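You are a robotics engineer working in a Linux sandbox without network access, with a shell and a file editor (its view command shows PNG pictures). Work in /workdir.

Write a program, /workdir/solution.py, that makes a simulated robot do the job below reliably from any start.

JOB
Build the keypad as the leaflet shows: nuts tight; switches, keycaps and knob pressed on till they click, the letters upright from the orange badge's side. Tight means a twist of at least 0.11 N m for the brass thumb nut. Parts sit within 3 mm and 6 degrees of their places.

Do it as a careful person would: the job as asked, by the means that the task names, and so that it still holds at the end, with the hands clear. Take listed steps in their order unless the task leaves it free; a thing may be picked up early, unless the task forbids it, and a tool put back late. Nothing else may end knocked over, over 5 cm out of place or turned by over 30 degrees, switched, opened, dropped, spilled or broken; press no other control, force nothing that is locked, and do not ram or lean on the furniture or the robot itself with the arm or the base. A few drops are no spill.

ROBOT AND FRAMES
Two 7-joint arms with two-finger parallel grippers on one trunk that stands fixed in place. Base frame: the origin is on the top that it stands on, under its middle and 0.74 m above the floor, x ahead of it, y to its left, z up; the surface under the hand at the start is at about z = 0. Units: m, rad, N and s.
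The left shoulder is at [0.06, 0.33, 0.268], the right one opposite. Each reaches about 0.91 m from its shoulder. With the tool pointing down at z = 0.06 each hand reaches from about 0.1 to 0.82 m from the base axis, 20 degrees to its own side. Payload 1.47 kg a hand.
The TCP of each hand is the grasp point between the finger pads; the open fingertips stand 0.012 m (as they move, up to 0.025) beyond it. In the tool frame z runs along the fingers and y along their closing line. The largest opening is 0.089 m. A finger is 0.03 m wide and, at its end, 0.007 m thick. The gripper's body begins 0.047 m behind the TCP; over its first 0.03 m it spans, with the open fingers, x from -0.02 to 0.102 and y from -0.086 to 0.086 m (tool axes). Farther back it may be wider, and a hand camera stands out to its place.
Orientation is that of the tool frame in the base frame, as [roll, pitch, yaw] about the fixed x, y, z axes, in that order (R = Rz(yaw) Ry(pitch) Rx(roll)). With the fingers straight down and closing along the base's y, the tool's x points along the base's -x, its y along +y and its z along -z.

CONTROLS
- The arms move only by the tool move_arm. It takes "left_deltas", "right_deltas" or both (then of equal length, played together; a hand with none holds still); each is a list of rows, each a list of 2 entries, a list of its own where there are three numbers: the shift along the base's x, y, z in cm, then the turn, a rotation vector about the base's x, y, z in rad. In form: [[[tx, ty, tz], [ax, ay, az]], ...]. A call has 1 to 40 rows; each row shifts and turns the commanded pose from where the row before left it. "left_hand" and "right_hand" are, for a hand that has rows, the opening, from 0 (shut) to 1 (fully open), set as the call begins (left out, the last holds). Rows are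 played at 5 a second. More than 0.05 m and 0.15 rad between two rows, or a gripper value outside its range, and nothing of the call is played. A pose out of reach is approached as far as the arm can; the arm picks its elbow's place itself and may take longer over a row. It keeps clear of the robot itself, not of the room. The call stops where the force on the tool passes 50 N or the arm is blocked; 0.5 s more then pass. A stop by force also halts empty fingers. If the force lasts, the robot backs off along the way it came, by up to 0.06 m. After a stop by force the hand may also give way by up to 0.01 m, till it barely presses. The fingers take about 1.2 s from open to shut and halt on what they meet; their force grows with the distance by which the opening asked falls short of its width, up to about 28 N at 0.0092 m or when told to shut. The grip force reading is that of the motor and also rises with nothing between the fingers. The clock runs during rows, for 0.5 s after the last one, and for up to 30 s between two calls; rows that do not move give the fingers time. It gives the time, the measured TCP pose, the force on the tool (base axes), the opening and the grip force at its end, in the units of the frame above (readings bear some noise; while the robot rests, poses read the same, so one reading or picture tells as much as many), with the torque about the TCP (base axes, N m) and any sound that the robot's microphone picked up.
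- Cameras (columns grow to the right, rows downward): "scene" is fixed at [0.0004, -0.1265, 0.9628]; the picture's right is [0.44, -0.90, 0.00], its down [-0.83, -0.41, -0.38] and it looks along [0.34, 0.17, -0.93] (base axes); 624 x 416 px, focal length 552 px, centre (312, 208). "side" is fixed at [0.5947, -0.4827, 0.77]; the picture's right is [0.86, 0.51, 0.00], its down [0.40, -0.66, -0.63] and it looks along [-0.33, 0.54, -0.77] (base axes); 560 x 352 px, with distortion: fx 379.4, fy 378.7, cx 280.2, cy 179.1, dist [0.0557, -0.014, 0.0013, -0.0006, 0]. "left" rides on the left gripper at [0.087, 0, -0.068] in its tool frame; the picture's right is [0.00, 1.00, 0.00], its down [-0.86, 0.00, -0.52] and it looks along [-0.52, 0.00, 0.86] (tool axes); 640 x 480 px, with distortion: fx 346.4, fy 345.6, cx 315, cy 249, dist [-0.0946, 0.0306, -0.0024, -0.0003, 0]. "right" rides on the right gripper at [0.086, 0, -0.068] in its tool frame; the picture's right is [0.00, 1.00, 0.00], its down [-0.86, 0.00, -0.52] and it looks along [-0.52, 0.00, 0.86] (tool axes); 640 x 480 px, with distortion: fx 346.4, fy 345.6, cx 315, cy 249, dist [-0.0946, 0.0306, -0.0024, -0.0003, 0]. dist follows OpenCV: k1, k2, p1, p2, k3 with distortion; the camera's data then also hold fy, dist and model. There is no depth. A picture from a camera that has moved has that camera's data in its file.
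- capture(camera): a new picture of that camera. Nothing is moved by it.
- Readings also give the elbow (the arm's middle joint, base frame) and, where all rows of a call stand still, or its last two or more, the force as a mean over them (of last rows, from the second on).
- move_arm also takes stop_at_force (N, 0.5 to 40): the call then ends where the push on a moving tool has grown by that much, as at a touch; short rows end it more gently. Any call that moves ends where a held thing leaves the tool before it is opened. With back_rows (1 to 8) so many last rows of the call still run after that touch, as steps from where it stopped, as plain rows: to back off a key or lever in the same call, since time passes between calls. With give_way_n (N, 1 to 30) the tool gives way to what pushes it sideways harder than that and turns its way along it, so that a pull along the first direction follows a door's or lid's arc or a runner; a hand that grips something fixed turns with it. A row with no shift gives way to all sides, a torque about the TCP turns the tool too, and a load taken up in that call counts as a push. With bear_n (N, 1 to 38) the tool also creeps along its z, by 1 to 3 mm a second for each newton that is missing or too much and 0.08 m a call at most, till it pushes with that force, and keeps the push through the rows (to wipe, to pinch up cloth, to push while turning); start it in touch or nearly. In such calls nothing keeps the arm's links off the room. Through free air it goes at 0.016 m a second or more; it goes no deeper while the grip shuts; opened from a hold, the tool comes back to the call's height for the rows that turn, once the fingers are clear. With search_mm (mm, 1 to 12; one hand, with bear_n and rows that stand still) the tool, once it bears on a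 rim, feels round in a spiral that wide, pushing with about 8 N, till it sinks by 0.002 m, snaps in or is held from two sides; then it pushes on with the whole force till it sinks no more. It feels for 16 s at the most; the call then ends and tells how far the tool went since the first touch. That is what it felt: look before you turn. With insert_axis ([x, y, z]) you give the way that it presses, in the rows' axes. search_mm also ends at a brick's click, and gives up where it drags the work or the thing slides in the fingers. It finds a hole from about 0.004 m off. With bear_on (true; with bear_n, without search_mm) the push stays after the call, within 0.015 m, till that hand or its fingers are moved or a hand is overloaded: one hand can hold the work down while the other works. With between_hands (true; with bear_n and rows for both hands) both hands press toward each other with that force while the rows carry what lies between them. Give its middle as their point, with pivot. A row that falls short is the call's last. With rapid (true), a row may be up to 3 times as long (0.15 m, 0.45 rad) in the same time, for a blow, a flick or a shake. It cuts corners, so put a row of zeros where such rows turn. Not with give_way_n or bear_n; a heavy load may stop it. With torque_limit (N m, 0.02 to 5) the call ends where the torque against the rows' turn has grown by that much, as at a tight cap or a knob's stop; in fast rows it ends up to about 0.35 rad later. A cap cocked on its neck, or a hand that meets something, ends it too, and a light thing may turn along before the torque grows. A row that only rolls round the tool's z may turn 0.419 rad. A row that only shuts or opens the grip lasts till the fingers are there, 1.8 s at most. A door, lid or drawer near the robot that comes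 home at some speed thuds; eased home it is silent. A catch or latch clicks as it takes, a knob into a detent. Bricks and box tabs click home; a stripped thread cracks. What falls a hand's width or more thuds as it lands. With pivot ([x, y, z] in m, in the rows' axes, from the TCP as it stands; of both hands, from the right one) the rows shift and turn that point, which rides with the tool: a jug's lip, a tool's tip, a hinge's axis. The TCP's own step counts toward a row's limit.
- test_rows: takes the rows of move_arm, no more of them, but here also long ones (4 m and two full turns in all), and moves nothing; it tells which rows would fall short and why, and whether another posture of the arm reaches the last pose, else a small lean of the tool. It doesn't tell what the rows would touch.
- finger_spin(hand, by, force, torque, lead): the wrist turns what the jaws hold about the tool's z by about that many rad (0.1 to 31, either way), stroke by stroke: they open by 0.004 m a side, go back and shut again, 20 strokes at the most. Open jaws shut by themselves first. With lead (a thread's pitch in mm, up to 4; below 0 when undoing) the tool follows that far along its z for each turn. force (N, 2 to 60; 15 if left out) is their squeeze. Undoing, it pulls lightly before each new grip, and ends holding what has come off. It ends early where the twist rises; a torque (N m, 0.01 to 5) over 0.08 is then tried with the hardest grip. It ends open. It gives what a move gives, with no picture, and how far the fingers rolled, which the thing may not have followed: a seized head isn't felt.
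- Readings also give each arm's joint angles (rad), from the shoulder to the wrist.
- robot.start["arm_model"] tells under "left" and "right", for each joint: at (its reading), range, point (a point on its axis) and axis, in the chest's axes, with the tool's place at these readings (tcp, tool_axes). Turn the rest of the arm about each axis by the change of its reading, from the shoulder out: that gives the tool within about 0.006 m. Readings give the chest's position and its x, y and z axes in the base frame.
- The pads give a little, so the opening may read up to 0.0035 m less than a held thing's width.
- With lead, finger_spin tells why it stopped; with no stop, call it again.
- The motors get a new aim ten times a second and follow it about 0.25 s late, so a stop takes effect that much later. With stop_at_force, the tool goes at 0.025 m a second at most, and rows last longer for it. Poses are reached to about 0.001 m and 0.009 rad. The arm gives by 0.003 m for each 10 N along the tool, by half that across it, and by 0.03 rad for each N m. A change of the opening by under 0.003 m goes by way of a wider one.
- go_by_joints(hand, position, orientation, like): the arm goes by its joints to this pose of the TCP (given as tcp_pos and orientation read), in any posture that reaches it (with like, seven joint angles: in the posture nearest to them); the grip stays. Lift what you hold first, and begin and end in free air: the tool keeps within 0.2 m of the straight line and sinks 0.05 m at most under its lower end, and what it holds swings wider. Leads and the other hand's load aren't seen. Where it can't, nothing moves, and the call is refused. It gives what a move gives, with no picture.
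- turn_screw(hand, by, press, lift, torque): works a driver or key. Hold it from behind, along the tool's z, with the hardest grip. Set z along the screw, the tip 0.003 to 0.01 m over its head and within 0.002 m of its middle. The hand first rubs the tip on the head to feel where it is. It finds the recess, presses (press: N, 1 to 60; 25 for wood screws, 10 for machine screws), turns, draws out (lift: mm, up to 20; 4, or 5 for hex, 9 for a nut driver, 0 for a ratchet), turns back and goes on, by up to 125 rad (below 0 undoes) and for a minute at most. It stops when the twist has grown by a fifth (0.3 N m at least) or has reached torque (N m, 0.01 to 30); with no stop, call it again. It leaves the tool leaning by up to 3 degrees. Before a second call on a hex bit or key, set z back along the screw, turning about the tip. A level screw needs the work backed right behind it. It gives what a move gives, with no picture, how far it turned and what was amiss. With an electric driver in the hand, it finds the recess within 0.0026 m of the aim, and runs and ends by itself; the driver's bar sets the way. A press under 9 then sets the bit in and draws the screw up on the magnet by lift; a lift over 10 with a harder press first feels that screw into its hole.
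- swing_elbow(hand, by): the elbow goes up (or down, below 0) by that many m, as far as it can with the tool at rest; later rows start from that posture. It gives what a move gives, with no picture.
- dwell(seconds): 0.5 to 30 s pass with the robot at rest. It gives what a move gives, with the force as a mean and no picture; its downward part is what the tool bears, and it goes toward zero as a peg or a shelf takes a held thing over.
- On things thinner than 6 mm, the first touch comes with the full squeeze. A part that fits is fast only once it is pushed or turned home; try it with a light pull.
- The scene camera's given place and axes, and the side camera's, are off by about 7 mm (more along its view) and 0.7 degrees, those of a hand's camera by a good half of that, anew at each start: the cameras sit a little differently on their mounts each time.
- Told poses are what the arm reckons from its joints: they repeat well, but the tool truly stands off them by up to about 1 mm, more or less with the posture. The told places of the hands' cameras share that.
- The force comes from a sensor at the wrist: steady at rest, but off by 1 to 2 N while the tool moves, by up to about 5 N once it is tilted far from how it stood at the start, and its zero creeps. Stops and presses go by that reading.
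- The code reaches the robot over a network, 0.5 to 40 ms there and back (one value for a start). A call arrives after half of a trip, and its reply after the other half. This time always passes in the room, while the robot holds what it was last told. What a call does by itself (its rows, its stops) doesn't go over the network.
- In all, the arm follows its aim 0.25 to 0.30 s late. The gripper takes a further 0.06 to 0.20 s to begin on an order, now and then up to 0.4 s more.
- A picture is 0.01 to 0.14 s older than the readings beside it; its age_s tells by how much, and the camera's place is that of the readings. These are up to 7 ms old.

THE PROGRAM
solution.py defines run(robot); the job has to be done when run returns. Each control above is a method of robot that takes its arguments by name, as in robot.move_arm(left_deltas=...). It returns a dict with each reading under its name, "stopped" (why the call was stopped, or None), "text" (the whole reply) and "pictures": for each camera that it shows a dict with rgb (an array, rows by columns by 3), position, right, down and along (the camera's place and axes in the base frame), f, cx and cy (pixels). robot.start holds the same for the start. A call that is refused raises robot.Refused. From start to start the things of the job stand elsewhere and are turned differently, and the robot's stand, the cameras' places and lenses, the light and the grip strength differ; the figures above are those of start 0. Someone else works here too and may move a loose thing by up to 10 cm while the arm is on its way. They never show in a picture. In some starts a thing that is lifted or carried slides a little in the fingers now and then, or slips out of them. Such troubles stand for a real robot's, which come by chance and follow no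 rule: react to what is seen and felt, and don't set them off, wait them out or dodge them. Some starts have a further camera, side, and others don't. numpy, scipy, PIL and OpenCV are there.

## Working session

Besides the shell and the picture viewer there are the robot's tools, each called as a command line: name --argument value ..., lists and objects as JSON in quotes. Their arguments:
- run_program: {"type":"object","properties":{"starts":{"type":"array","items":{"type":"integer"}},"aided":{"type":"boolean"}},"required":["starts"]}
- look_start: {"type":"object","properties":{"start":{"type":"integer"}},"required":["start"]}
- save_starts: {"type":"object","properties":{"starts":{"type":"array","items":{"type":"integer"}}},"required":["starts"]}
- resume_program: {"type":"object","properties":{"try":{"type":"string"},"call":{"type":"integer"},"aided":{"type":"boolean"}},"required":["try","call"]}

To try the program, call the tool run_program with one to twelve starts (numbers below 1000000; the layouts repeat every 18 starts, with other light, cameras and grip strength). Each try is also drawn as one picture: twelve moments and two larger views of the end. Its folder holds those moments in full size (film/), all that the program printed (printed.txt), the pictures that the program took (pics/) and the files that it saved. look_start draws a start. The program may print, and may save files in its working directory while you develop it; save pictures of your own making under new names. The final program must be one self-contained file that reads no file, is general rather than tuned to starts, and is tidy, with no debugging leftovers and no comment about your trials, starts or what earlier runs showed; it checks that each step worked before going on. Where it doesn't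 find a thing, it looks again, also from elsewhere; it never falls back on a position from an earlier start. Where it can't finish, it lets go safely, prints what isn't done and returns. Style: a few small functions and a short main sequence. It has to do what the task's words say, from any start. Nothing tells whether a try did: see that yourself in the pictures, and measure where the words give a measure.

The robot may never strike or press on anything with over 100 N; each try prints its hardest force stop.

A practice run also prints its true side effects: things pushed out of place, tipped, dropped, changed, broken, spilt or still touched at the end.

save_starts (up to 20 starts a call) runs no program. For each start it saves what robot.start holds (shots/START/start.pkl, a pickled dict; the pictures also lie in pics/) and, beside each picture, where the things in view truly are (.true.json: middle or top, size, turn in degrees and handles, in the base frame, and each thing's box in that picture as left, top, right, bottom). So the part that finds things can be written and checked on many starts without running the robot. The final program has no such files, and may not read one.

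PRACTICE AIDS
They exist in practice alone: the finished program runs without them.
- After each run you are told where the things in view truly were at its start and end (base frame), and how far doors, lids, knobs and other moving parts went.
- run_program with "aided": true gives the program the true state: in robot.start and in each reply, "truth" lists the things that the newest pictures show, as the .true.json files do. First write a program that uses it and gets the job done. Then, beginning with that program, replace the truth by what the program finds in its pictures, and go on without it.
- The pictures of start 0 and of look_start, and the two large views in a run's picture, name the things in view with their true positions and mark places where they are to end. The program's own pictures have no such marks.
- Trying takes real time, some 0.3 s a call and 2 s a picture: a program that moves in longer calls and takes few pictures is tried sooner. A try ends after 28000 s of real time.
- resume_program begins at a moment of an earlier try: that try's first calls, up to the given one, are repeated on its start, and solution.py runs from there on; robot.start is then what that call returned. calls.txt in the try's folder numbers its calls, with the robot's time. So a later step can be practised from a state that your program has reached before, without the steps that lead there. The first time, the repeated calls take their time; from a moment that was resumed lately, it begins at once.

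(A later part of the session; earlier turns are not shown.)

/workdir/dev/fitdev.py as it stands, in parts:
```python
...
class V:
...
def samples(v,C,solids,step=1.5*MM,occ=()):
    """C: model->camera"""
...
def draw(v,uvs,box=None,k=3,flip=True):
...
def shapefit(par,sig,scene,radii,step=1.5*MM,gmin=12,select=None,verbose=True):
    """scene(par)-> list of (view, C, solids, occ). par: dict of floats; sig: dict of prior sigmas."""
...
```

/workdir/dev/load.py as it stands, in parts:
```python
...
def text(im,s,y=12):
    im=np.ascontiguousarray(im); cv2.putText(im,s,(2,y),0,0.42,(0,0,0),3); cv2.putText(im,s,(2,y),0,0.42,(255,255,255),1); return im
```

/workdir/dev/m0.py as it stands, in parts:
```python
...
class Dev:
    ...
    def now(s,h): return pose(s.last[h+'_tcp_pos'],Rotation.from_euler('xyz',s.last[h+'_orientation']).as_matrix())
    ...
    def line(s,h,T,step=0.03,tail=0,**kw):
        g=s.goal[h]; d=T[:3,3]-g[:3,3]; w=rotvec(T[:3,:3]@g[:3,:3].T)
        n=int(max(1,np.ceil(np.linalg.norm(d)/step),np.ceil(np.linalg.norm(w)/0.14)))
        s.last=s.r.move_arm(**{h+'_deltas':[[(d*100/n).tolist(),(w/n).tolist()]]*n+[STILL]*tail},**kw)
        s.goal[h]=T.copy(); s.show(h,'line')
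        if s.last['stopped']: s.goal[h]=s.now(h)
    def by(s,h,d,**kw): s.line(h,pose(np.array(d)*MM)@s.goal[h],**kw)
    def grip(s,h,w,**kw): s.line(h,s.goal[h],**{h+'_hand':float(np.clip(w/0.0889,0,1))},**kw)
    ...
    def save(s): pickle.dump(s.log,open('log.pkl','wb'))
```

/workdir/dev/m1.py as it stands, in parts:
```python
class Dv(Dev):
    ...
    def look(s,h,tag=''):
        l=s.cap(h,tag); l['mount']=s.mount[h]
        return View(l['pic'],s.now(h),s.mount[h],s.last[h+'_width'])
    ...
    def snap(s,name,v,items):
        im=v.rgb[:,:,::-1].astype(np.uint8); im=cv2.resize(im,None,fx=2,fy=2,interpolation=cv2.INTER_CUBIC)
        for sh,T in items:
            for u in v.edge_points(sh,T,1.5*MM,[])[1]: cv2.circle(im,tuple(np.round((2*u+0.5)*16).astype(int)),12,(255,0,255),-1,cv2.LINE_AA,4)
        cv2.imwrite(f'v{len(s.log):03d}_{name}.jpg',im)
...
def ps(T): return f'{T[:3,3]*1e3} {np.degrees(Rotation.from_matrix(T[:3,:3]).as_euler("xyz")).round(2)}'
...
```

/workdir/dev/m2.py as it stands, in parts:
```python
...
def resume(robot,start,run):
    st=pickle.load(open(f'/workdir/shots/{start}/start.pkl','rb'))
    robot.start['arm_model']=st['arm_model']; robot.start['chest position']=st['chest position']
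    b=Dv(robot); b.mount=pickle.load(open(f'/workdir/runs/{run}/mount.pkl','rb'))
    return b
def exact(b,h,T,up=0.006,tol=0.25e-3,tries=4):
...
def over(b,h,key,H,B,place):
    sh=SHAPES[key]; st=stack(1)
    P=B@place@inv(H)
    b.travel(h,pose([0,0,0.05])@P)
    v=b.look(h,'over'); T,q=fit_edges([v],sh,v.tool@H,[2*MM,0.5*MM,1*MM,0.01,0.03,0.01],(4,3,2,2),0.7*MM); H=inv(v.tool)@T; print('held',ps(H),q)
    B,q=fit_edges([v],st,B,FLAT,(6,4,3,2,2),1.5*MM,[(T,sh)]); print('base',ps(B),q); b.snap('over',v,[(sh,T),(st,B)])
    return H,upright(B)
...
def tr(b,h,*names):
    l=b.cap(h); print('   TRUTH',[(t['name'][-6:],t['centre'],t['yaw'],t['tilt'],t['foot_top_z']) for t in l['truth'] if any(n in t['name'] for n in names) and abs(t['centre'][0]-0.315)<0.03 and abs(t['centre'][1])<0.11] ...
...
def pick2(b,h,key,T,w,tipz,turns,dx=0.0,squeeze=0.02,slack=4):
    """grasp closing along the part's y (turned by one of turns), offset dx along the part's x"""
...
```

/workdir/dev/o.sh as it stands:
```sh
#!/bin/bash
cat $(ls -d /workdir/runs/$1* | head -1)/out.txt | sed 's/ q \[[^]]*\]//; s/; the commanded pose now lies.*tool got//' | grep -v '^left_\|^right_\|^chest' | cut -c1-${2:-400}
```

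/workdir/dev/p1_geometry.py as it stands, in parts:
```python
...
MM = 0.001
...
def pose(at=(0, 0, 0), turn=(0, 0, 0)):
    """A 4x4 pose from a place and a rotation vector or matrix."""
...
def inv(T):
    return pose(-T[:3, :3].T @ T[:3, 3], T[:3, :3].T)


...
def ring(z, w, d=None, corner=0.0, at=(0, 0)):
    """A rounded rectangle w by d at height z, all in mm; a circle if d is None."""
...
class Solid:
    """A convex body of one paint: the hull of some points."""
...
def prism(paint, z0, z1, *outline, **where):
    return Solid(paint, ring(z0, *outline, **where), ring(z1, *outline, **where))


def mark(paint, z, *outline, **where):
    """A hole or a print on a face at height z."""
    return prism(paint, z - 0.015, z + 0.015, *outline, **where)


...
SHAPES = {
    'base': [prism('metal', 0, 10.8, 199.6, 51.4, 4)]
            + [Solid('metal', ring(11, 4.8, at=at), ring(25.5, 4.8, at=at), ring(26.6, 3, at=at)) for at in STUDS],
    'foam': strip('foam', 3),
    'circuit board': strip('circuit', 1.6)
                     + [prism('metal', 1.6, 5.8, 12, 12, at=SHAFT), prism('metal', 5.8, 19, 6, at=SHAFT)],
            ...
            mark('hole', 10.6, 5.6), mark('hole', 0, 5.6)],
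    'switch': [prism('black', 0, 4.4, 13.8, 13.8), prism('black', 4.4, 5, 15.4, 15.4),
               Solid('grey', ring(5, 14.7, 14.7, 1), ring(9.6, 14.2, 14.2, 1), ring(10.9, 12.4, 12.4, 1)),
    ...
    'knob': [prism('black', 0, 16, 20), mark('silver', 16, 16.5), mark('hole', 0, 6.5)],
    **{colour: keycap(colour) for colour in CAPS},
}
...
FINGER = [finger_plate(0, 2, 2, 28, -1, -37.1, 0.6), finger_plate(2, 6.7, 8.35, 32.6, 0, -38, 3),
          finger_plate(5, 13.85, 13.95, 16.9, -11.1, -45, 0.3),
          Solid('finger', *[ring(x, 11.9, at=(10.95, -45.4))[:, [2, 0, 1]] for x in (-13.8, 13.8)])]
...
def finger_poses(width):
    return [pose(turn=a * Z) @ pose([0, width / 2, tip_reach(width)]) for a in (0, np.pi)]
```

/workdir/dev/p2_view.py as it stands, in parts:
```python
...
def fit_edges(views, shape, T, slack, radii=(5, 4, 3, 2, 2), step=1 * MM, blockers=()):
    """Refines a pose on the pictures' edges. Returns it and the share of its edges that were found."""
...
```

```bash
cd /workdir; dev/o.sh 014; tail -2 runs/014_start4/calls.txt
```

```text
travel 4.9 [ 0.51 -0.57  0.    2.98  0.    0.74  2.76] r [ 277.9 -208.8   94.8] e [-0.1    0.2    0.401] [ 1. -2. -1.] F [0.3, -0.3, 0.6] T [0.03, 0.06, 0.01] w 0.0079 0.0 t 418.4  []
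line r [ 277.8 -208.8   94.8] e [-0.2    0.2    0.401] [ 1. -2. -1.] F [0.4, -0.3, 0.5] T [0.03, 0.06, 0.0] w 0.038 0.1 t 419.5  []
yellow [ 277.3   -209.417    7.888] [-0.01  0.03 50.89] 0.93792534
line r [ 277.8 -208.8   94.7] e [-0.2    0.2    0.301] [ 1. -2. -1.] F [0.7, -0.2, 0.4] T [0.03, 0.11, 0.0] w 0.0261 0.1 t 420.8  []
line r [ 276.7 -209.3   49.3] e [-0.6    0.117  0.013] [-1. -1.  1.] F [0.2, 0.0, 0.3] T [0.0, 0.04, 0.0] w 0.0261 0.1 t 421.7  []
line r [ 277.1 -209.    34.4] e [-0.2    0.417  0.113] [ 1. -2.  1.] F [0.4, -0.4, 0.0] T [0.04, 0.05, 0.0] w 0.0261 0.1 t 422.9  []
line r [ 277.1 -208.9   34.5] e [-0.2    0.517  0.213] [ 1. -2.  1.] F [0.4, -0.4, 0.0] T [0.05, 0.05, 0.0] w 0.0182 27.8 t 424.2  []
line r [ 277.1 -208.9   34.5] e [-0.2    0.517  0.213] [ 1. -2.  1.] F [0.3, -0.3, 0.2] T [0.04, 0.03, -0.01] w 0.0182 27.7 t 425.0  []
H0 [ 0.329 -0.438 26.612] [-179.91   -0.11 -179.92]
line r [ 276.1 -209.6   94.2] e [-1.2   -0.183 -0.087] [ 1. -2.  1.] F [0.3, -0.2, -0.3] T [0.02, 0.04, -0.01] w 0.0182 28.2 t 426.0  []
held [ 0.252  0.029 26.398] [-179.87   -0.84 -179.86] 0.9799393
travel 8.9 [ 0.99  0.14  0.    2.2  -0.01  0.81 -0.56] r [315.8  59.7 120.7] e [-0.243  0.575  0.301] [ 1. -4. -1.] F [0.5, -0.2, 0.2] T [0.02, 0.06, 0.0] w 0.0182 27.7 t 430.5  []
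held [ 0.63   0.094 26.106] [-179.82   -1.19 -179.83] 0.96333885
base [314.541   1.192   8.19 ] [  0.03   0.1  -90.97] 0.7195515
line r [315.5  59.1  71. ] e [-0.017  0.003  0.697] [ 2. -2. -4.] F [0.4, -0.5, 0.7] T [0.07, 0.06, 0.01] w 0.0182 28.0 t 431.7  []
line r [315.8  59.   63.7] e [ 0.283 -0.097  4.397] [ 2. -2. -4.] F [0.1, -0.2, 0.9] T [0.04, 0.01, 0.0] w 0.0182 28.2 t 434.4 stopped in row 11 (right hand): the force on the tool changed by as much as was asked []
z above base [-57.955   0.329  29.397]
   TRUTH [('keycap', [0.316, 0.059, 0.043], -91.0, 1, [0.037, 0.049])]
line r [316.   59.4  63.7] e [ 0.2  0.4 14. ] [0. 0. 0.] F [0.0, 0.2, 0.7] T [-0.01, -0.02, 0.01] w 0.0182 27.3 t 436.9 stopped in row 9 (right hand): the force on the tool changed by as much as was asked []
z above base [-58.358   0.522  29.397]
   TRUTH [('keycap', [0.316, 0.059, 0.043], -91.0, 1, [0.037, 0.049])]
line r [316.1  59.4  63.7] e [ 0.1  0.  14. ] [-2.  0. -0.] F [0.1, -0.7, 1.0] T [0.04, 0.05, 0.0] w 0.0182 28.2 t 440.5 stopped in row 15 (right hand): the force on the tool changed by as much as was asked []
z above base [-58.307   0.622  29.397]
   TRUTH [('keycap', [0.316, 0.059, 0.043], -91.0, 1, [0.037, 0.049])]
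line r [316.   59.7  63.3] e [-0.1  0.3 13.6] [ 2. -0.  0.] F [0.4, 0.0, 1.2] T [0.04, 0.05, -0.01] w 0.0182 28.1 t 445.3 stopped in row 21 (right hand): the force on the tool changed by as much as was asked []
z above base [-58.658   0.517  28.997]
   TRUTH [('keycap', [0.316, 0.059, 0.043], -91.0, 1, [0.037, 0.049])]
line r [315.4  58.8  63.6] e [-0.6 -0.9  0.3] [0. 0. 0.] F [0.3, 0.0, 0.2] T [-0.01, 0.05, -0.01] w 0.0264 0.0 t 446.4  []
line r [315.2  58.7 122.5] e [-0.8 -1.  -0.8] [0. 0. 0.] F [0.4, -0.1, 0.1] T [0.01, 0.06, 0.01] w 0.0264 0.1 t 447.3  []
   TRUTH [('keycap', [0.316, 0.059, 0.043], -91.0, 1, [0.037, 0.049])]
travel 1.1 [ 1.2   0.3   0.    2.06  0.    0.78 -0.37] r [245.5 144.   97.4] e [-0.5   -0.     0.017] [-7. -2.  2.] F [0.1, -0.1, 0.4] T [0.01, 0.02, 0.0] w 0.0264 0.1 t 448.4  []
line r [245.6 144.   97.5] e [-0.4   -0.     0.117] [-5. -2.  1.] F [0.2, -0.2, 0.1] T [0.01, 0.02, 0.0] w 0.0403 0.1 t 449.6  []
knob [246.462 144.511   7.557] [ -0.     0.01 -91.11] 0.640674
line r [245.6 144.   97.5] e [-0.4   -0.     0.117] [-5. -2.  1.] F [0.2, 0.0, -0.1] T [0.0, 0.03, 0.01] w 0.0284 0.1 t 450.8  []
line r [246.3 143.9  51.7] e [-0.162 -0.611 -0.24 ] [ 2.  2. -2.] F [0.6, -0.2, -0.2] T [0.02, 0.1, 0.0] w 0.0284 0.1 t 451.9  []
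line r [246.4 144.5  37.3] e [-0.062 -0.011  0.36 ] [ 2.  4. -1.] F [0.3, 0.2, 0.4] T [-0.04, 0.04, 0.01] w 0.0284 0.0 t 453.0  []
line r [246.4 144.4  37.1] e [-0.062 -0.111  0.16 ] [ 2.  4. -1.] F [0.6, 0.3, 0.3] T [-0.05, 0.1, 0.0] w 0.0201 28.0 t 454.4  []
line r [246.3 144.4  37.2] e [-0.162 -0.111  0.26 ] [ 2.  4. -1.] F [0.4, 0.1, 0.4] T [-0.02, 0.06, 0.0] w 0.0201 27.8 t 455.1  []
H0 [ 0.054  0.266 29.642] [-179.79    0.11  179.97]
line r [245.4 143.8  96.7] e [-1.062 -0.711 -0.24 ] [ 2.  4. -1.] F [0.1, -0.4, -0.4] T [0.04, 0.02, 0.0] w 0.0201 28.2 t 456.1  []
held [-2.29  -0.096 31.419] [-179.83    0.45  179.97] 0.6893503
travel 2.1 [ 0.83 -0.16  0.    2.53  0.01  0.77 -0.73] r [313.9 -51.9 128.1] e [ 0.066 -0.138  0.474] [-4.  1. -3.] F [0.4, 0.1, -0.1] T [-0.01, 0.06, 0.0] w 0.0201 28.1 t 457.5  []
held [-2.743 -0.146 31.876] [-179.9     0.55  179.98] 0.67055607
base [314.48    1.079   7.751] [ -0.05   0.04 -91.12] 0.8548332
line r [313.5 -51.6  78.2] e [-0.152 -0.124  0.548] [-3.  3. -1.] F [0.2, 0.2, -0.1] T [-0.05, 0.03, 0.0] w 0.0201 27.9 t 458.7  []
line r [313.8 -51.3  71.3] e [ 0.148  0.176 10.648] [-2.  4.  1.] F [0.3, -0.2, 0.3] T [0.02, 0.04, 0.01] w 0.0201 27.5 t 460.9 stopped in row 8 (right hand): the force on the tool changed by as much as was asked []
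z above base [54.903  0.022 31.655]
   TRUTH []
line r [314.  -51.2  71.3] e [ 0.2  0.1 14. ] [0. 0. 0.] F [0.2, -0.3, 0.7] T [0.02, 0.03, 0.01] w 0.0201 28.1 t 463.4 stopped in row 9 (right hand): the force on the tool changed by as much as was asked []
z above base [54.799  0.22  31.655]
   TRUTH []
line r [315.2 -48.1  68.4] e [ 1.2  3.1 11.1] [ 9. -7. -1.] F [0.0, 0.2, 1.0] T [-0.05, 0.09, 0.0] w 0.0201 27.3 t 468.8 stopped in row 24 (right hand): the force on the tool changed by as much as was asked []
z above base [51.389  1.586 28.732]
   TRUTH []
line r [317.5 -42.5  61.6] e [2.3 5.6 7.2] [12. -9.  4.] F [0.3, 6.2, 11.2] T [0.01, 0.07, -0.02] w 0.0201 28.2 t 475.0  []
z above base [45.361  4.07  21.908]
   TRUTH []
line r [317.5 -42.3  62. ] e [2.3 5.8 7.6] [12. -9.  4.] F [0.4, -0.1, 0.4] T [0.01, 0.05, 0.01] w 0.0281 0.1 t 477.0  []
line r [315.2 -48.6 114.6] e [ 0.  -0.5  0.2] [ 2. -2.  4.] F [0.3, 0.1, -0.3] T [-0.02, 0.05, 0.0] w 0.0281 0.1 t 478.0  []
   TRUTH []
travel 2.9 [ 0.75  0.27  0.    2.1   0.28  1.06 -2.56] r [343.2  -0.3  94. ] e [ 0.361 -0.3    0.463] [-1. -3.  0.] F [0.3, -0.7, -0.6] T [0.1, 0.08, -0.03] w 0.0281 0.0 t 480.8  []
travel 6.7 [ 1.04  0.31  0.    2.03 -0.2   1.12  2.72] r [315.1  27.8  93.3] e [ 0.1   -0.039 -0.237] [ 1. -1.  2.] F [-0.3, 0.2, -0.2] T [-0.04, -0.04, 0.03] w 0.0281 0.0 t 487.5  []
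travel 2.1 [ 1.05 -0.06  0.    2.6  -0.66  0.52  1.62] r [287.3  -0.5  93.1] e [ 0.139 -0.5   -0.437] [1. 1. 8.] F [0.3, 0.2, 0.1] T [-0.03, 0.04, 0.0] w 0.0281 0.0 t 489.5  []
320 489.5 s go_by_joints
321 489.6 s capture
```

```bash
cd /workdir; python3 - <<'E'
exec(open('dev/load.py').read())
fs=sorted(glob.glob('runs/014_start4/v*.jpg')); print([os.path.basename(f) for f in fs])
k=[f for f in fs if 'knob' in f or 'held' in f or 'done' in f]
ims=[text(cv2.resize(cv2.imread(f)[380:780,440:840],None,fx=1.25,fy=1.25),os.path.basename(f)) for f in k]
ims+=[cv2.resize(cv2.imread(f)[200:700,150:1150],None,fx=1,fy=1) for f in fs[-3:]]
a=np.hstack(ims[:3]); b=np.hstack([ims[3],ims[5]]); c=np.hstack([ims[4],ims[7]])
cv2.imwrite('tmp/a.png',np.vstack([a,b,c]))
L=pickle.load(open('runs/014_start4/log.pkl','rb'))
for i,l in enumerate(L): print(i+1,l['tag'],[(t['name'][-6:],t['centre'],t['tilt']) for t in l['truth'] if ('knob' in t['name'])])
E
```

```text
['v001_yellow.jpg', 'v002_held.jpg', 'v003_over.jpg', 'v004_near.jpg', 'v009_down.jpg', 'v011_done.jpg', 'v012_knob.jpg', 'v013_held.jpg', 'v014_over.jpg', 'v015_near.jpg', 'v020_down.jpg', 'v022_done.jpg', 'v023_side.jpg', 'v024_side.jpg', 'v025_side.jpg']
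1 yellow [('e knob', [0.246, 0.145, 0.016], 0)]
2 held [('e knob', [0.246, 0.145, 0.016], 0)]
3 over []
4 near []
5  []
6  []
7  []
8  []
9 down []
10  []
11 done []
12 knob [('e knob', [0.246, 0.145, 0.016], 0)]
13 held [('e knob', [0.246, 0.144, 0.076], 0)]
14 over []
15 near []
16  []
17  []
18  []
19  []
20 down []
21  []
22 done []
23 side []
24 side []
25 side []
```

View /workdir/tmp/a.png

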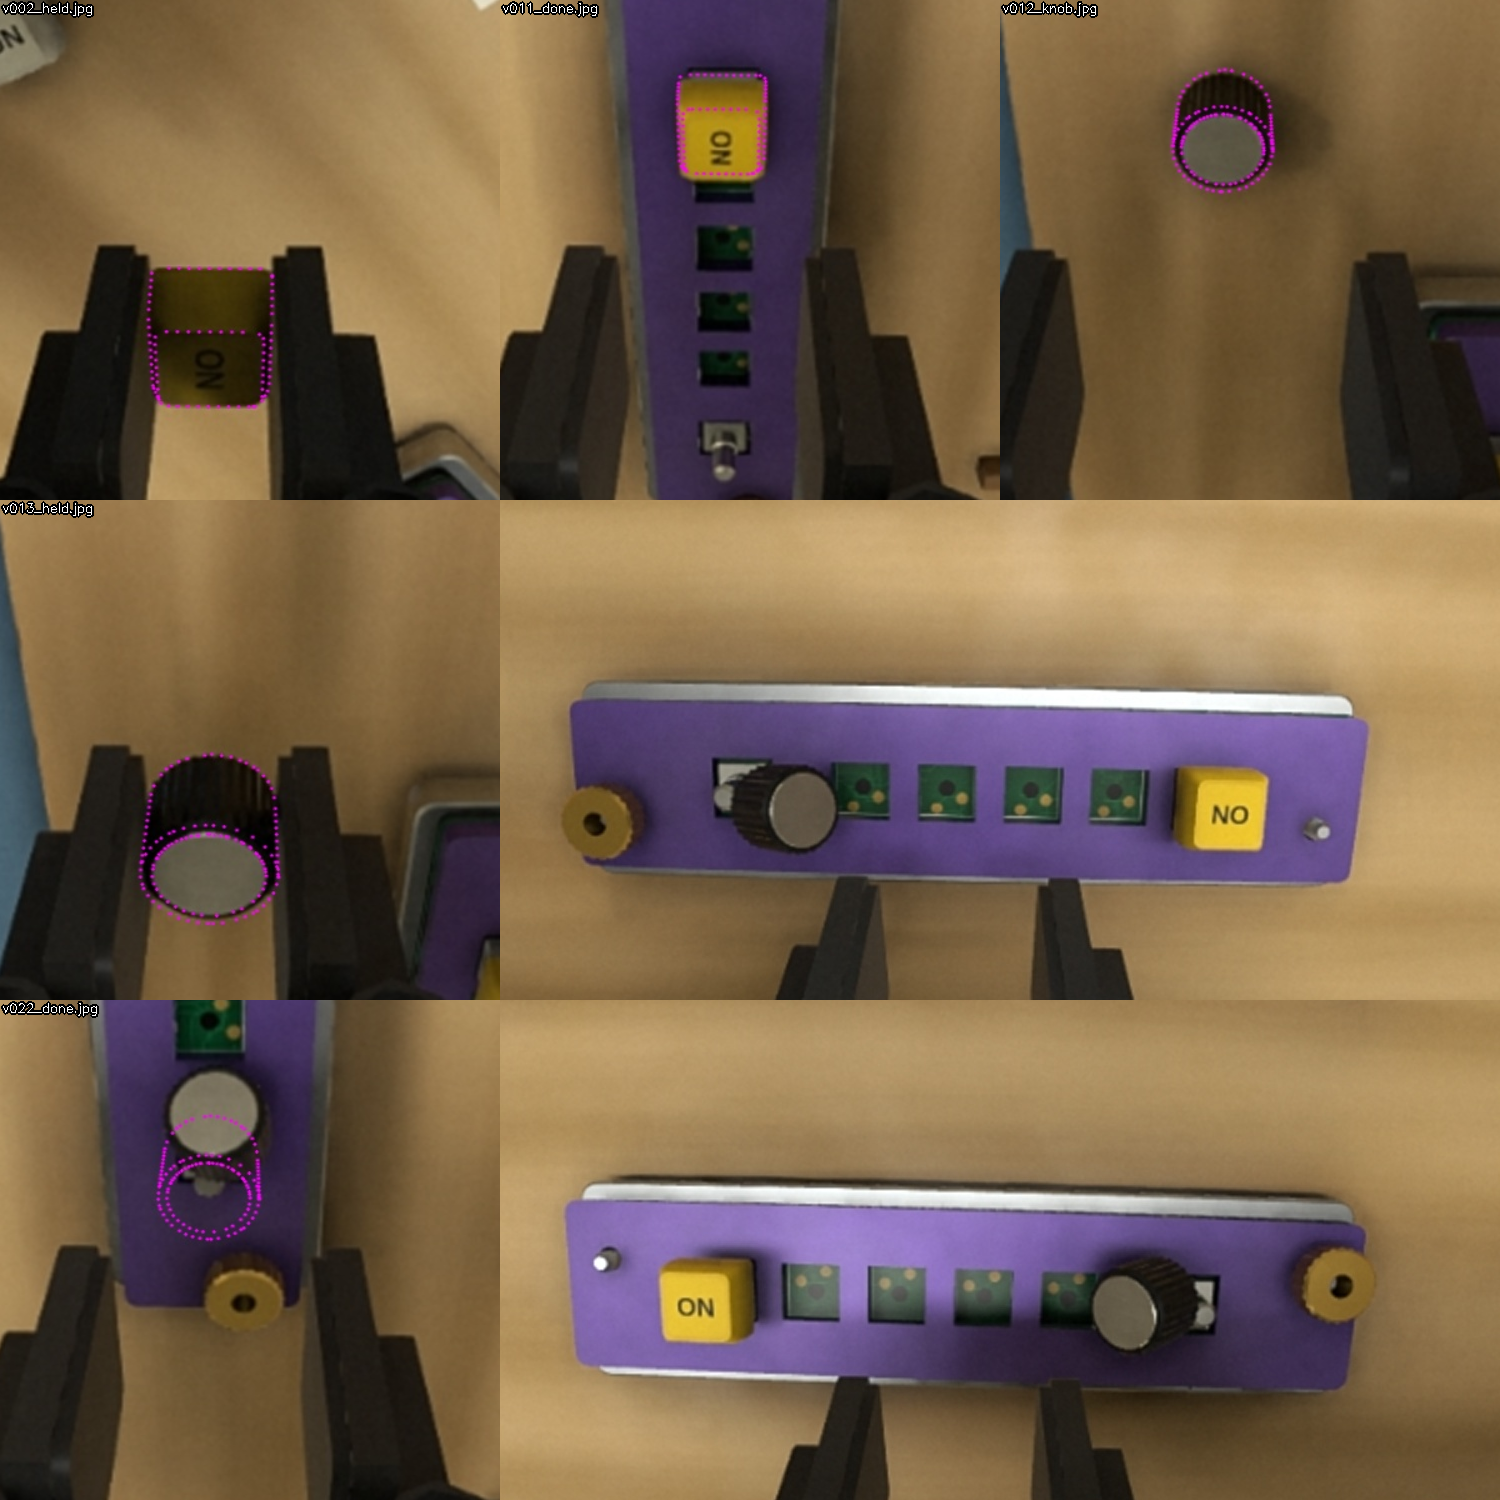

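```bash
cd /workdir; cat dev/fitdev.py; cat dev/cal4.py
```

```text
"""Development fitter: general least squares over named parameters using edges."""
import sys, pickle
sys.path.insert(0,'/workdir/dev')
from p1_geometry import *
np.set_printoptions(precision=3, suppress=True, linewidth=200)
CAMR = np.array([[0,1,0],[-0.8563,0,-0.5165],[-0.5165,0,0.8563]]).T
class V:
    def __init__(s,l,gamma=1.0):
        p=l['pic']; s.p=p; s.l=l
        s.told=pose(p['position'],Rotation.from_matrix(np.array([p['right'],p['down'],p['along']]).T).as_matrix())
        r=l['read']; h=l['cam']
        s.tool=pose(r[h+'_tcp_pos'],Rotation.from_euler('xyz',r[h+'_orientation']).as_matrix()); s.w=r[h+'_width']
        s.img=(255*(p['rgb']/255.)**gamma).astype(np.float32)
    def proj(s,q):
        p=s.p; x=q[...,0]/q[...,2]; y=q[...,1]/q[...,2]; k1,k2,p1,p2,_=p['dist']; r2=x*x+y*y; g=1+k1*r2+k2*r2*r2
        return np.stack([p['f']*(x*g+2*p1*x*y+p2*(r2+2*x*x))+p['cx'],p['fy']*(y*g+p1*(r2+2*y*y)+2*p2*x*y)+p['cy']],-1)
    def search(s,uv,n,r,polar=0):
        st=np.arange(-r-1,r+1.01,0.5); t=np.c_[-n[:,1],n[:,0]]
        prof=0
        for k in (-1,0,1):
            P=(uv[:,None]+st[None,:,None]*n[:,None]+k*t[:,None]).astype(np.float32)
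            prof=prof+cv2.remap(s.img,P[...,0],P[...,1],cv2.INTER_CUBIC)/3
        d=prof[:,2:]-prof[:,:-2]
        g=np.linalg.norm(d,axis=2); st=st[1:-1]
        pk=(g[:,1:-1]>=g[:,:-2])&(g[:,1:-1]>g[:,2:])
        sc=g[:,1:-1]*pk*np.exp(-0.5*(st[1:-1]/(0.7*r))**2)
        i=sc.argmax(1)+1; a=np.arange(len(i))
        gm,g0,gp=g[a,i-1],g[a,i],g[a,i+1]
        off=st[i]+0.25*(gm-gp)/np.minimum(gm-2*g0+gp,-1e-6)
        return off,np.where(sc.max(1)>0,g0,0)
def samples(v,C,solids,step=1.5*MM,occ=()):
    """C: model->camera"""
    eye=inv(C)[:3,3]; out=[]
    for k,so in enumerate(solids):
        P,D=so.edges(eye,step); ok=np.ones(len(P),bool)
        for o in solids:
            if o is not so: ok&=~o.hides(eye,P)
        q=apply(C,P); ok&=(q[:,2]>0.02)&(np.hypot(q[:,0],q[:,1])<1.4*q[:,2])
        for Co,os_ in occ:
            for o in os_: ok&=~o.hides(inv(Co)[:3,3],apply(inv(Co),q),1.5*MM)
        out.append((P[ok],D[ok],np.full(ok.sum(),k)))
    P,D,K=[np.concatenate(a) for a in zip(*out)]
    uv=v.proj(apply(C,P)); t=unit(v.proj(apply(C,P+1e-4*D))-uv)
    ok=(uv>6).all(1)&(uv[:,0]<633)&(uv[:,1]<473)
    return P[ok],uv[ok],np.c_[t[:,1],-t[:,0]][ok],K[ok]
def draw(v,uvs,box=None,k=3,flip=True):
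    im=v.p['rgb'][:,:,::-1]
    uv=np.vstack(uvs)
    if box is None: box=(0,0,640,480)
    x0,y0,x1,y1=[int(a) for a in box]
    im=cv2.warpAffine(im,np.array([[k,0,-k*x0+(k-1)/2],[0,k,-k*y0+(k-1)/2]],float),(k*(x1-x0),k*(y1-y0)),flags=cv2.INTER_CUBIC)
    for u in uv: cv2.circle(im,tuple(np.round((k*(u-[x0,y0])+(k-1)/2)*16).astype(int)),14,(255,0,255),-1,cv2.LINE_AA,4)
    return im[::-1,::-1].copy() if flip else im

def segs(so,eye):
    facing = np.einsum('ijk,ik->ij', so.sides, eye - so.ends[:, 0]) > 0
    return so.ends[(facing.sum(1) == 1) | (facing.all(1) & so.sharp)]
def und(v,uv):
    p=v.p
    return cv2.undistortPointsIter(uv.reshape(-1,1,2),np.array([[p['f'],0,p['cx']],[0,p['fy'],p['cy']],[0,0,1]]),np.array(p['dist']),None,None,(3,20,1e-9)).reshape(-1,2)*346
def dist_to(C,so,pts,n):
    E=apply(C,segs(so,inv(C)[:3,3])); E=E[...,:2]/E[...,2:]*346
    a=E[:,0]; d=E[:,1]-a; L2=np.maximum((d*d).sum(1),1e-9)
    nn=unit(np.c_[d[:,1],-d[:,0]]); cs=n@nn.T
    rel=pts[:,None]-a; t=np.clip((rel*d).sum(2)/L2,0,1)
    dd=np.linalg.norm(rel-t[...,None]*d,axis=2)+5*(1-np.abs(cs))
    i=dd.argmin(1); k=np.arange(len(i))
    return (rel[k,i]*nn[i]).sum(1)*np.sign(cs[k,i])
def shapefit(par,sig,scene,radii,step=1.5*MM,gmin=12,select=None,verbose=True):
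    """scene(par)-> list of (view, C, solids, occ). par: dict of floats; sig: dict of prior sigmas."""
    names=list(sig); x0=np.array([par[k] for k in names],float); x=x0.copy(); S=np.array([sig[k] for k in names],float)
    mk=lambda x:{**par,**dict(zip(names,x))}
    for r in radii:
        obs=[]
        for v,C,so,occ in scene(mk(x)):
            P,uv,n,K=samples(v,C,so,step,occ)
            if len(P)<2: obs.append((np.zeros((0,2)),np.zeros((0,2)),K[:0],np.zeros(0),uv[:0],v)); continue
            off,g=v.search(uv,n,r); ok=g>gmin*0.4
            if select is not None: ok&=select(v,P,uv,n,K,off)
            obs.append((und(v,(uv+off[:,None]*n))[ok],n[ok],K[ok],np.clip(g[ok]/gmin,0,1)**2,uv[ok],v))
        def res(x):
            out=[]
            for (v,C,so,occ),(pts,n,K,w,_,_) in zip(scene(mk(x)),obs):
                e=np.zeros(len(pts))
                for k in np.unique(K): e[K==k]=dist_to(C,so[k],pts[K==k],n[K==k])
                out.append(e)
            return np.concatenate(out)
        R=res(x); W=np.concatenate([o[3] for o in obs])
        J=np.stack([np.clip(res(x+0.02*np.eye(len(x))[k])-R,-0.4,0.4)/0.02 for k in range(len(x))],1)
        dx=np.zeros(len(x))
        for it in range(10):
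            e=R+J@dx; w=W/(1+(e/(0.25*r))**2)**2/0.7**2
            H=J.T@(J*w[:,None])+np.diag(1/S**2)
            dx=np.linalg.solve(H,-J.T@(w*R)-(x-x0)/S**2)
        x=x+dx
    sd=np.sqrt(np.diag(np.linalg.inv(H)))
    if verbose: print('res',np.median(np.abs(e)).round(3),len(e),' '.join(f'{k}={a:.2f}({b:.2f})' for k,a,b in zip(names,x,sd) if not k.startswith('_')))
    return mk(x),obs
from fitdev import *
M=pickle.load(open('/workdir/tmp/mounts.pkl','rb'))
L=pickle.load(open('/workdir/runs/004_start0/log.pkl','rb'))
L3=[l for l in pickle.load(open('/workdir/runs/003_start0/log.pkl','rb'))]
FING=[Solid('k',np.array([(x,s*y,z) for x in(-18,18) for y in (42,60) for z in (-50,15)])*MM) for s in(-1,1)]+[Solid('k',np.array([(x,s*y,z) for x in(-18,18) for y in (42,90) for z in (-70,-25)])*MM) for s in(-1,1)]
told=pose(np.array([86.595,-0.037,-67.592])*MM,np.array([[0.00262, -0.85607, -0.51685], [1.0, 0.00237, 0.00115], [0.00024, -0.51685, 0.85608]]))
def fit(ls,at,yaw,model,par,sig,radii=(5,4,3,2,2),step=1*MM,gmin=10,nu=0.3):
    Vs=[V(l) for l in ls]
    par=dict(par,x=0,y=0,z=0,a=0); sig=dict(sig,x=1,y=1,z=0.5,a=1)
    for i in range(len(Vs)):
        for k in range(3): par[f'_{i}{k}']=0; sig[f'_{i}{k}']=nu
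    import functools
    keys=[k for k in par if not k.startswith('_') and k not in 'xyza']
    mk=functools.lru_cache(200)(lambda t:model(dict(zip(keys,t))))
    def scene(p):
        so=mk(tuple(p[k] for k in keys)); out=[]
        for i,v in enumerate(Vs):
            cam=pose(np.array([p[f'_{i}{k}'] for k in range(3)])*MM)@v.told@inv(told)@M[0]
            out.append((v,inv(cam)@pose((np.array(at)+[p['x'],p['y'],p['z']])*MM,np.radians(yaw+p['a'])*Z),so,[(inv(M[0]),FING)]))
        return out
    par,obs=shapefit(par,sig,scene,radii,step,gmin)
    ims=[]
    for v,C,so,occ in scene(par):
        uv=samples(v,C,so,step*1.3,occ)[1]
        if len(uv)==0: continue
        c=(uv.max(0)+uv.min(0))/2; ims.append(draw(v,[uv],(c[0]-40,c[1]-40,c[0]+40,c[1]+40),k=4))
    return ims
S=lambda par,s=1:{k:s for k in par}
ims=[]
def switch(p): return [prism('k',0,p['h1'],p['w1'],p['w1']),prism('k',p['h1'],p['h2'],p['w2'],p['w2']),Solid('g',ring(p['h2'],p['w3'],p['w3'],1),ring(p['h3'],p['w4'],p['w4'],1),ring(p['h4'],p['w5'],p['w5'],1)),prism('r',p['h4'],p['h4']+0.6,p['w6'],p['w6']),prism('r',p['h4'],p['h5'],p['w7'],1.2),prism('r',p['h4'],p['h5'],1.2,p['w7'])]
p=dict(h1=5,w1=13.8,h2=5.8,w2=15.6,w3=15,h3=10.5,w4=13.5,h4=11.6,w5=11.5,w6=6.5,h5=16,w7=4)
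ims+=fit([L[i] for i in (0,1,3,4)],(348,-81,8),-16,switch,p,S(p,0.7),(4,3,2.5,2,2,1.5))
def nut(p): return [prism('b',0,p['h1'],p['d1']),Solid('b',ring(p['h1'],p['d2']),ring(p['h2']-0.7,p['d2']),ring(p['h2'],p['d3'])),mark('k',p['h2'],p['d4'])]
p=dict(h1=3.5,d1=11,d2=16.5,h2=11,d3=15.5,d4=5)
ims+=fit(L[5:8],(419,-20,8),0,nut,p,S(p))
def knob(p): return [Solid('k',ring(0,p['d0']),ring(p['h'],p['d'])),mark('s',p['h'],p['d2'])]
p=dict(d=18,d0=18,h=16,d2=15)
v=V(L[22]); cam=v.told@inv(told)@M[0]
ims+=[draw(v,[np.zeros((0,2))],(270,210,350,290),k=4)]
def cap(p): return [Solid('c',ring(0,p['w0'],p['w0'],p['c0']),ring(p['h1'],p['w1'],p['w1'],p['c1']),ring(p['h2'],p['w2'],p['w2'],p['c1']))]
p=dict(w0=18,c0=1.2,h1=6,w1=17,c1=1.5,h2=12,w2=14.5)
ims+=fit(L[8:12],(237,-11,8),-90,cap,p,S(p))
cv2.imwrite('/workdir/tmp/a.png',np.vstack([np.hstack(ims[i*4:i*4+4]) for i in range(3)]))
def base(p): return [prism('g',0,p['h'],p['l'],p['w'],p['c'])]+[Solid('g',ring(p['h'],p['d'],at=(s*p['sx'],p['sy'])),ring(p['t']-1,p['d'],at=(s*p['sx'],p['sy'])),ring(p['t'],p['d']-1.5,at=(s*p['sx'],p['sy']))) for s in (-1,1)]
p=dict(h=10,l=200,w=52,c=4,d=4.5,sx=89,sy=8,t=27)
i2=fit(L3[:11]+L[23:26]+L[:5],(315,50,8),-90,base,p,S(p),(6,5,4,3,2,2),2*MM)
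def foam(p): return [prism('g',0,3,p['l'],p['w'],p['c'])]+[mark('k',3,p['d'],at=(s*p['sx'],p['sy'])) for s in (-1,1)]
p=dict(l=196,w=42,c=2,d=5.5,sx=89,sy=8)
fit(L3[:12]+L[5:8],(413,120,17),-90,foam,p,S(p),(6,5,4,3,2,2),2*MM)
def plate(p): return [prism('g',0,5,p['l'],p['w'],p['c'])]+[mark('k',5,p['d'],at=(s*p['sx'],p['sy'])) for s in (-1,1)]+[mark('k',5,p['q'],p['q'],at=(p['k0']+i*p['pitch'],p['ky'])) for i in range(5)]+[mark('k',5,p['qe'],p['qe'],at=(p['ex'],p['ey']))]
p=dict(l=196,w=42,c=2,d=5.5,sx=89,sy=8,q=14,k0=-58,pitch=22,ky=0,qe=15,ex=59,ey=0)
fit(L3[:11]+L[26:],(335,288,17),0,plate,p,S(p),(5,4,3,2,2),2*MM)
def pcb(p): return [prism('g',0,1.6,p['l'],p['w'],p['c'])]+[mark('k',1.6,p['d'],at=(s*p['sx'],p['sy'])) for s in (-1,1)]+[prism('s',1.6,p['h1'],p['q'],p['q'],at=(p['ex'],0)),prism('s',p['h1'],p['h2'],p['d2'],at=(p['ex'],0)),prism('s',p['h2'],p['h3'],p['d3'],at=(p['ex'],0))]
p=dict(l=196,w=42,c=2,d=5.5,sx=89,sy=8,q=12,ex=59,h1=6,h2=10,d2=7,h3=20,d3=6)
fit(L[12:22]+L3[11:12],(234,-191,8),1,pcb,p,S(p),(5,4,3,2,2),2*MM)
```

```bash
cd /workdir; cat > dev/cal5.py <<'E'
from fitdev import *
import functools
def fit(items,model,par,sig,radii=(5,4,3,2,2),step=0.7*MM,gmin=10,nu=0.15):
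    """items: (log entry, T, free?)"""
    Vs=[V(l) for l,T in items]; par=dict(par); sig=dict(sig); keys=list(par)
    for i in range(len(Vs)):
        for k in range(4): par[f'_{i}{k}']=0; sig[f'_{i}{k}']=(nu*3,nu*3,nu,1)[k]
    mk=functools.lru_cache(200)(lambda t:model(dict(zip(keys,t))))
    def scene(p):
        so=mk(tuple(p[k] for k in keys)); out=[]
        for i,(v,(l,T)) in enumerate(zip(Vs,items)):
            occ=[(inv(l['mount'])@F,FINGER) for F in finger_poses(v.w+0.0028)]
            out.append((v,inv(v.tool@l['mount'])@T@pose(np.array([p[f'_{i}{k}'] for k in range(3)])*MM,np.radians(p[f'_{i}3'])*Z),so,occ))
        return out
    par,obs=shapefit(par,sig,scene,radii,step,gmin)
    print({k:round(v,2) for k,v in par.items() if k[0]=='_'})
    ims=[]
    for v,C,so,occ in scene(par):
        uv=samples(v,C,so,step*1.3,occ)[1]
        c=(uv.max(0)+uv.min(0))/2; ims.append(draw(v,[uv],(c[0]-42,c[1]-42,c[0]+42,c[1]+42),k=5)); ims.append(draw(v,[uv[:0]],(c[0]-42,c[1]-42,c[0]+42,c[1]+42),k=5))
    return [cv2.resize(np.uint8(255*(i/255.)**0.6),(400,400)) for i in ims]
at=lambda x,y,z=0,yaw=0: pose([x*MM,y*MM,z*MM],np.radians(yaw)*Z)
S=lambda par,s=1:{k:s for k in par}
L=pickle.load(open('/workdir/runs/014_start4/log.pkl','rb'))
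def knob(p): return [Solid('k',ring(0,p['d0']),ring(16,p['d'])),mark('s',p['h'],p['d2'])]
p=dict(d=18.5,d0=20,h=16,d2=16)
ims=fit([(L[11],at(246.3,144.6,8)),(L[12],V(L[12]).tool@pose([0,0,0.0292],np.diag([1.,-1,-1])))],knob,p,dict(d=1,d0=0.3,h=0.2,d2=1))
L=pickle.load(open('/workdir/runs/012_start4/log.pkl','rb'))
def switch(p): return [prism('k',0,p['h1'],p['w1'],p['w1']),prism('k',p['h1'],p['h2'],p['w2'],p['w2']),Solid('g',ring(p['h2'],p['w3'],p['w3'],1),ring(p['h3'],p['w4'],p['w4'],1),ring(p['h4'],p['w5'],p['w5'],1)),prism('r',p['h4'],p['h4']+0.6,p['w6'],p['w6']),prism('r',p['h4'],p['h5'],p['w7'],1.2),prism('r',p['h4'],p['h5'],1.2,p['w7'])]
p=dict(h1=4.8,w1=13.8,h2=5.6,w2=15.4,w3=14.7,h3=10,w4=14,h4=11.4,w5=12.4,w6=6.5,h5=16,w7=4)
ims+=fit([(L[0],at(319,190,8,-35)),(L[1],V(L[1]).tool@pose([0,0,0.0296],np.diag([1.,-1,-1]))),(L[11],at(176.4,125,0,18)),(L[10],at(315.6,59,25,-91))],switch,p,S(p,0.7),(4,3,2.5,2,2,1.5))
cv2.imwrite('/workdir/tmp/a.png',np.vstack([np.hstack(ims[i*4:i*4+4]) for i in range(3)]))
E
cd dev; python3 cal5.py; cd ..; sed -n 262,285p runs/014_start4/calls.txt | tr '\n' ';'
```

```text
res 0.185 530 d=16.21(0.05) d0=19.39(0.09) h=15.94(0.07) d2=16.20(0.05)
{'_00': np.float64(0.17), '_01': np.float64(0.2), '_02': np.float64(0.03), '_03': np.float64(-0.1), '_10': np.float64(-0.03), '_11': np.float64(0.06), '_12': np.float64(-0.16), '_13': np.float64(0.04)}
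res 0.112 1403 h1=4.52(0.06) w1=13.65(0.09) h2=4.75(0.05) w2=14.49(0.02) w3=14.62(0.03) h3=9.96(0.04) w4=13.64(0.03) h4=10.54(0.05) w5=12.33(0.07) w6=6.27(0.04) h5=15.83(0.09) w7=6.09(0.08)
{'_00': np.float64(-0.23), '_01': np.float64(0.03), '_02': np.float64(-0.07), '_03': np.float64(-0.12), '_10': np.float64(0.42), '_11': np.float64(0.1), '_12': np.float64(-0.04), '_13': np.float64(-0.3), '_20': np.float64(0.03), '_21': np.float64(0.15), '_22': np.float64(0.01), '_23': np.float64(0.64), '_30': np.float64(0.86), '_31': np.float64(-0.53), '_32': np.float64(0.11), '_33': np.float64(-0.08)}
262 418.4 s go_by_joints;263 419.5 s move_arm;264 419.5 s capture;265 420.8 s move_arm;266 421.7 s move_arm;267 422.9 s move_arm;268 424.2 s move_arm;269 425.0 s move_arm;270 426.0 s move_arm;271 426.0 s capture;272 430.5 s go_by_joints;273 430.5 s capture;274 431.7 s move_arm;275 431.7 s capture;276 434.4 s move_arm;277 434.4 s capture;278 436.9 s move_arm;279 436.9 s capture;280 440.5 s move_arm;281 440.5 s capture;282 445.3 s move_arm;283 445.3 s capture;284 445.4 s capture;285 446.4 s move_arm;
```

View /workdir/tmp/a.png

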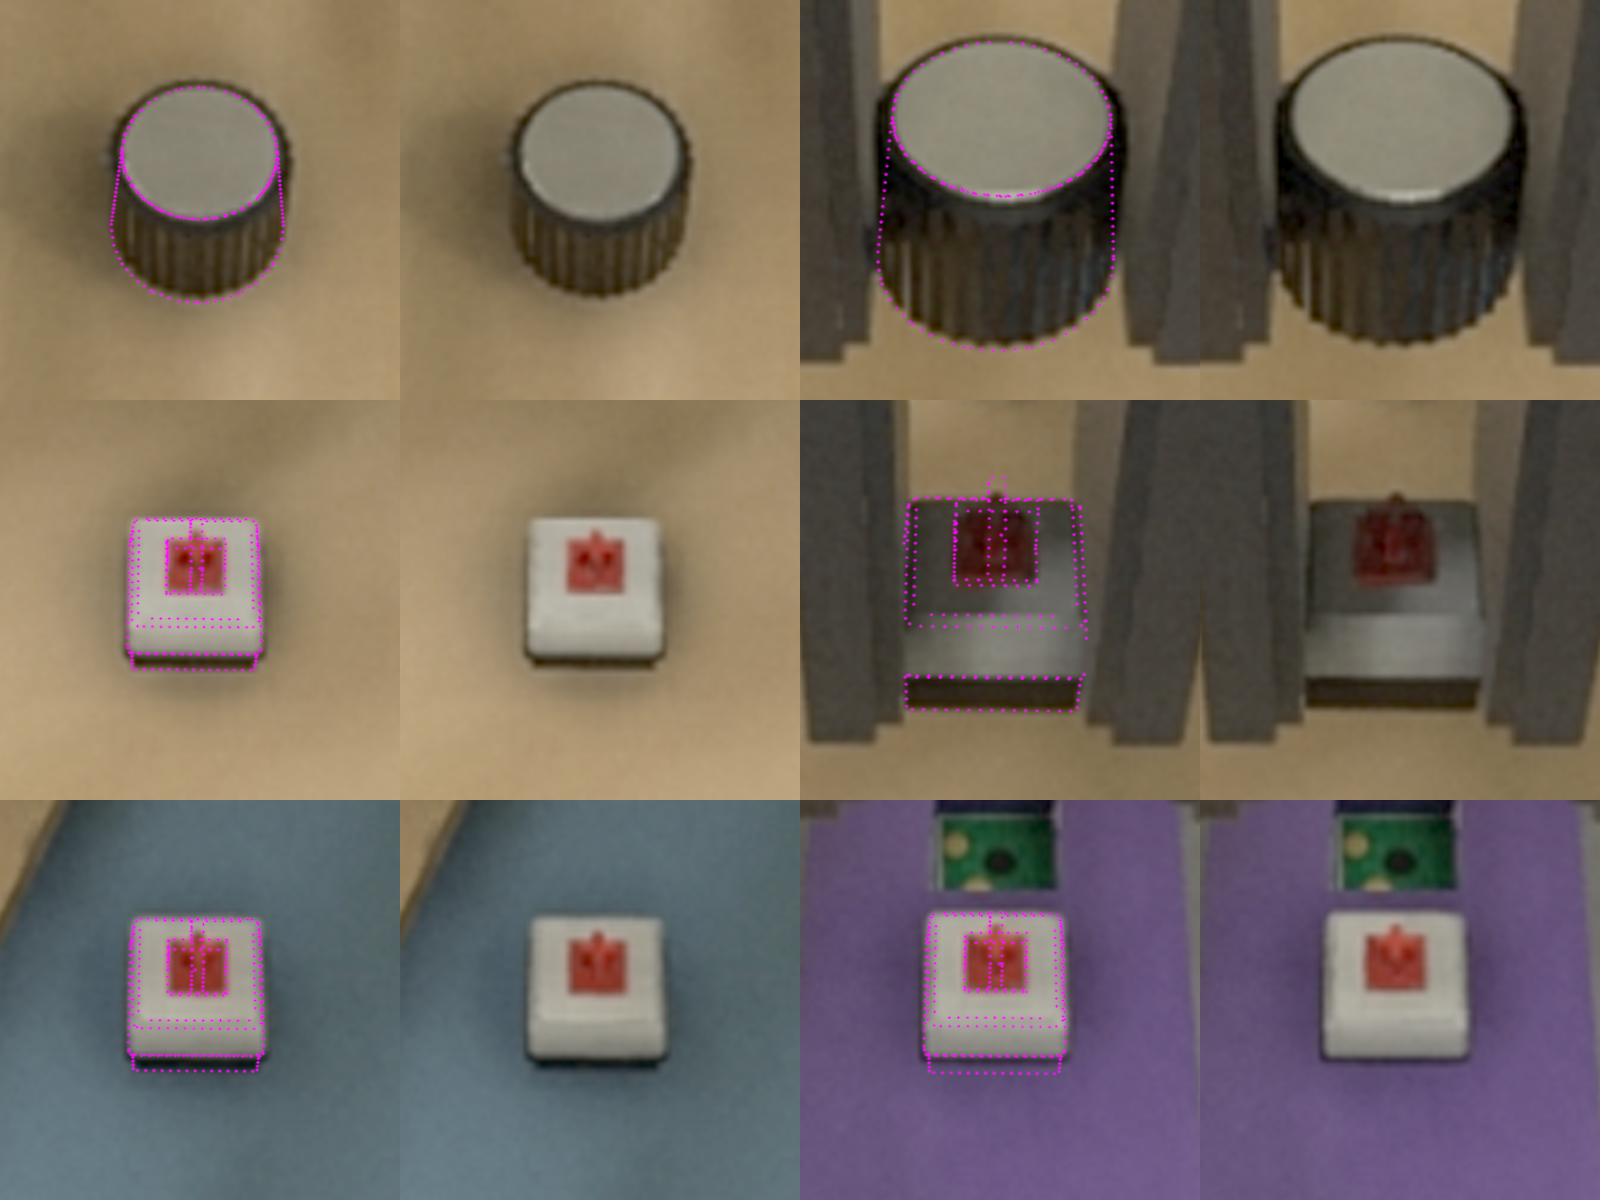

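```bash
cd /workdir; python3 - <<'E'
import re
s=open('dev/cal5.py').read()
s=s.replace("def knob(p): return [Solid('k',ring(0,p['d0']),ring(16,p['d'])),mark('s',p['h'],p['d2'])]","def knob(p): return [Solid('k',ring(0,p['d0']),ring(p['h1'],p['d0']),ring(15.7,p['d'])),mark('s',p['h'],p['d2'])]").replace("p=dict(d=18.5,d0=20,h=16,d2=16)","p=dict(d=17.6,d0=19.4,h=16,d2=16.2,h1=14.3)").replace("dict(d=1,d0=0.3,h=0.2,d2=1))","dict(d=0.3,d0=0.3,h=0.2,d2=1,h1=0.5),(2,2,1.5,1.5))")
open('dev/cal5.py','w').write(s)
E
(cd dev; python3 cal5.py | grep res)
python3 - <<'E'
s=open('/workdir/dev/p1_geometry.py').read()
a=s.index("    'switch': [prism"); b=s.index("    **{colour")
s=s[:a]+"""    'switch': [prism('black', 0, 4.5, 13.7, 13.7), prism('black', 4.5, 4.8, 14.7, 14.7),
               Solid('grey', ring(4.8, 14.7, 14.7, 1), ring(9.9, 13.8, 13.8, 1), ring(10.7, 12.4, 12.4, 1)),
               prism('stem', 10.7, 11.2, 6.3, 6.3), prism('stem', 11.2, 15.8, 3.6, 3.6, 1.5)],
    'knob': [Solid('black', ring(0, 19.5), ring(14.3, 19.5), ring(15.8, 17.4)), mark('silver', 15.9, 16.2),
             mark('hole', 0, 6.5)],
"""+s[b:]
open('/workdir/dev/p1_geometry.py','w').write(s)
E
cat > dev/e8.py <<'E'
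def run(robot):
    b=resume(robot,4,'006_start4'); B=at(314.5,1.1,8,-91); h='right'
    for f in (6,10,14,18,24,30):
        b.by(h,[0,0,0],tail=5,bear_n=f); b.goal[h]=b.now(h); tr(b,h,'keycap')
        if 'heard' in b.last['text']: break
    b.grip(h,0.026); b.by(h,[0,0,60]); b.goal[h]=b.now(h); tr(b,h,'keycap')
    H=pick2(b,h,'knob',at(246,144,8,-90),0.020,0.005,[(0,0),(0,1)],dx=0.0)
    H,B=over(b,h,'knob',H,B,at(55,0,38))
    aim=exact(b,h,B@at(55+1.8,0.5,38)@inv(H),tries=1)
    b.line(h,pose([0,0,-0.016])@aim,step=0.001,stop_at_force=3)
    print('z above base',(inv(B)@b.now(h)@H)[:3,3]*1e3)
    b.by(h,[0,0,0],tail=2,bear_n=12,search_mm=4); b.goal[h]=b.now(h)
    print('z above base',(inv(B)@b.now(h)@H)[:3,3]*1e3)
    for f in (14,18,24,30):
        if 'heard' in b.last['text']: break
        b.by(h,[0,0,0],tail=5,bear_n=f); b.goal[h]=b.now(h); print('z above base',(inv(B)@b.now(h)@H)[:3,3]*1e3)
    b.grip(h,0.028); b.by(h,[0,0,60]); b.goal[h]=b.now(h); tr(b,h,'knob')
    v=b.look(h,'done'); T,q=fit_edges([v],SHAPES['knob'],B@at(55,0,24),[0.3*MM,0.3*MM,3*MM,0.004,0.004,0.01],(8,5,3,2,2),0.7*MM); print(ps(inv(B)@T),q); b.snap('done',v,[(SHAPES['knob'],T)])
    b.save()
E
cat dev/p1_geometry.py dev/p2_view.py dev/m0.py dev/m1.py dev/m2.py dev/e8.py > solution.py
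```

```text
res 0.24 674 d=17.31(0.08) d0=19.49(0.05) h=16.01(0.08) d2=16.62(0.08) h1=14.27(0.09)
res 0.112 1403 h1=4.52(0.06) w1=13.65(0.09) h2=4.75(0.05) w2=14.49(0.02) w3=14.62(0.03) h3=9.96(0.04) w4=13.64(0.03) h4=10.54(0.05) w5=12.33(0.07) w6=6.27(0.04) h5=15.83(0.09) w7=6.09(0.08)
```

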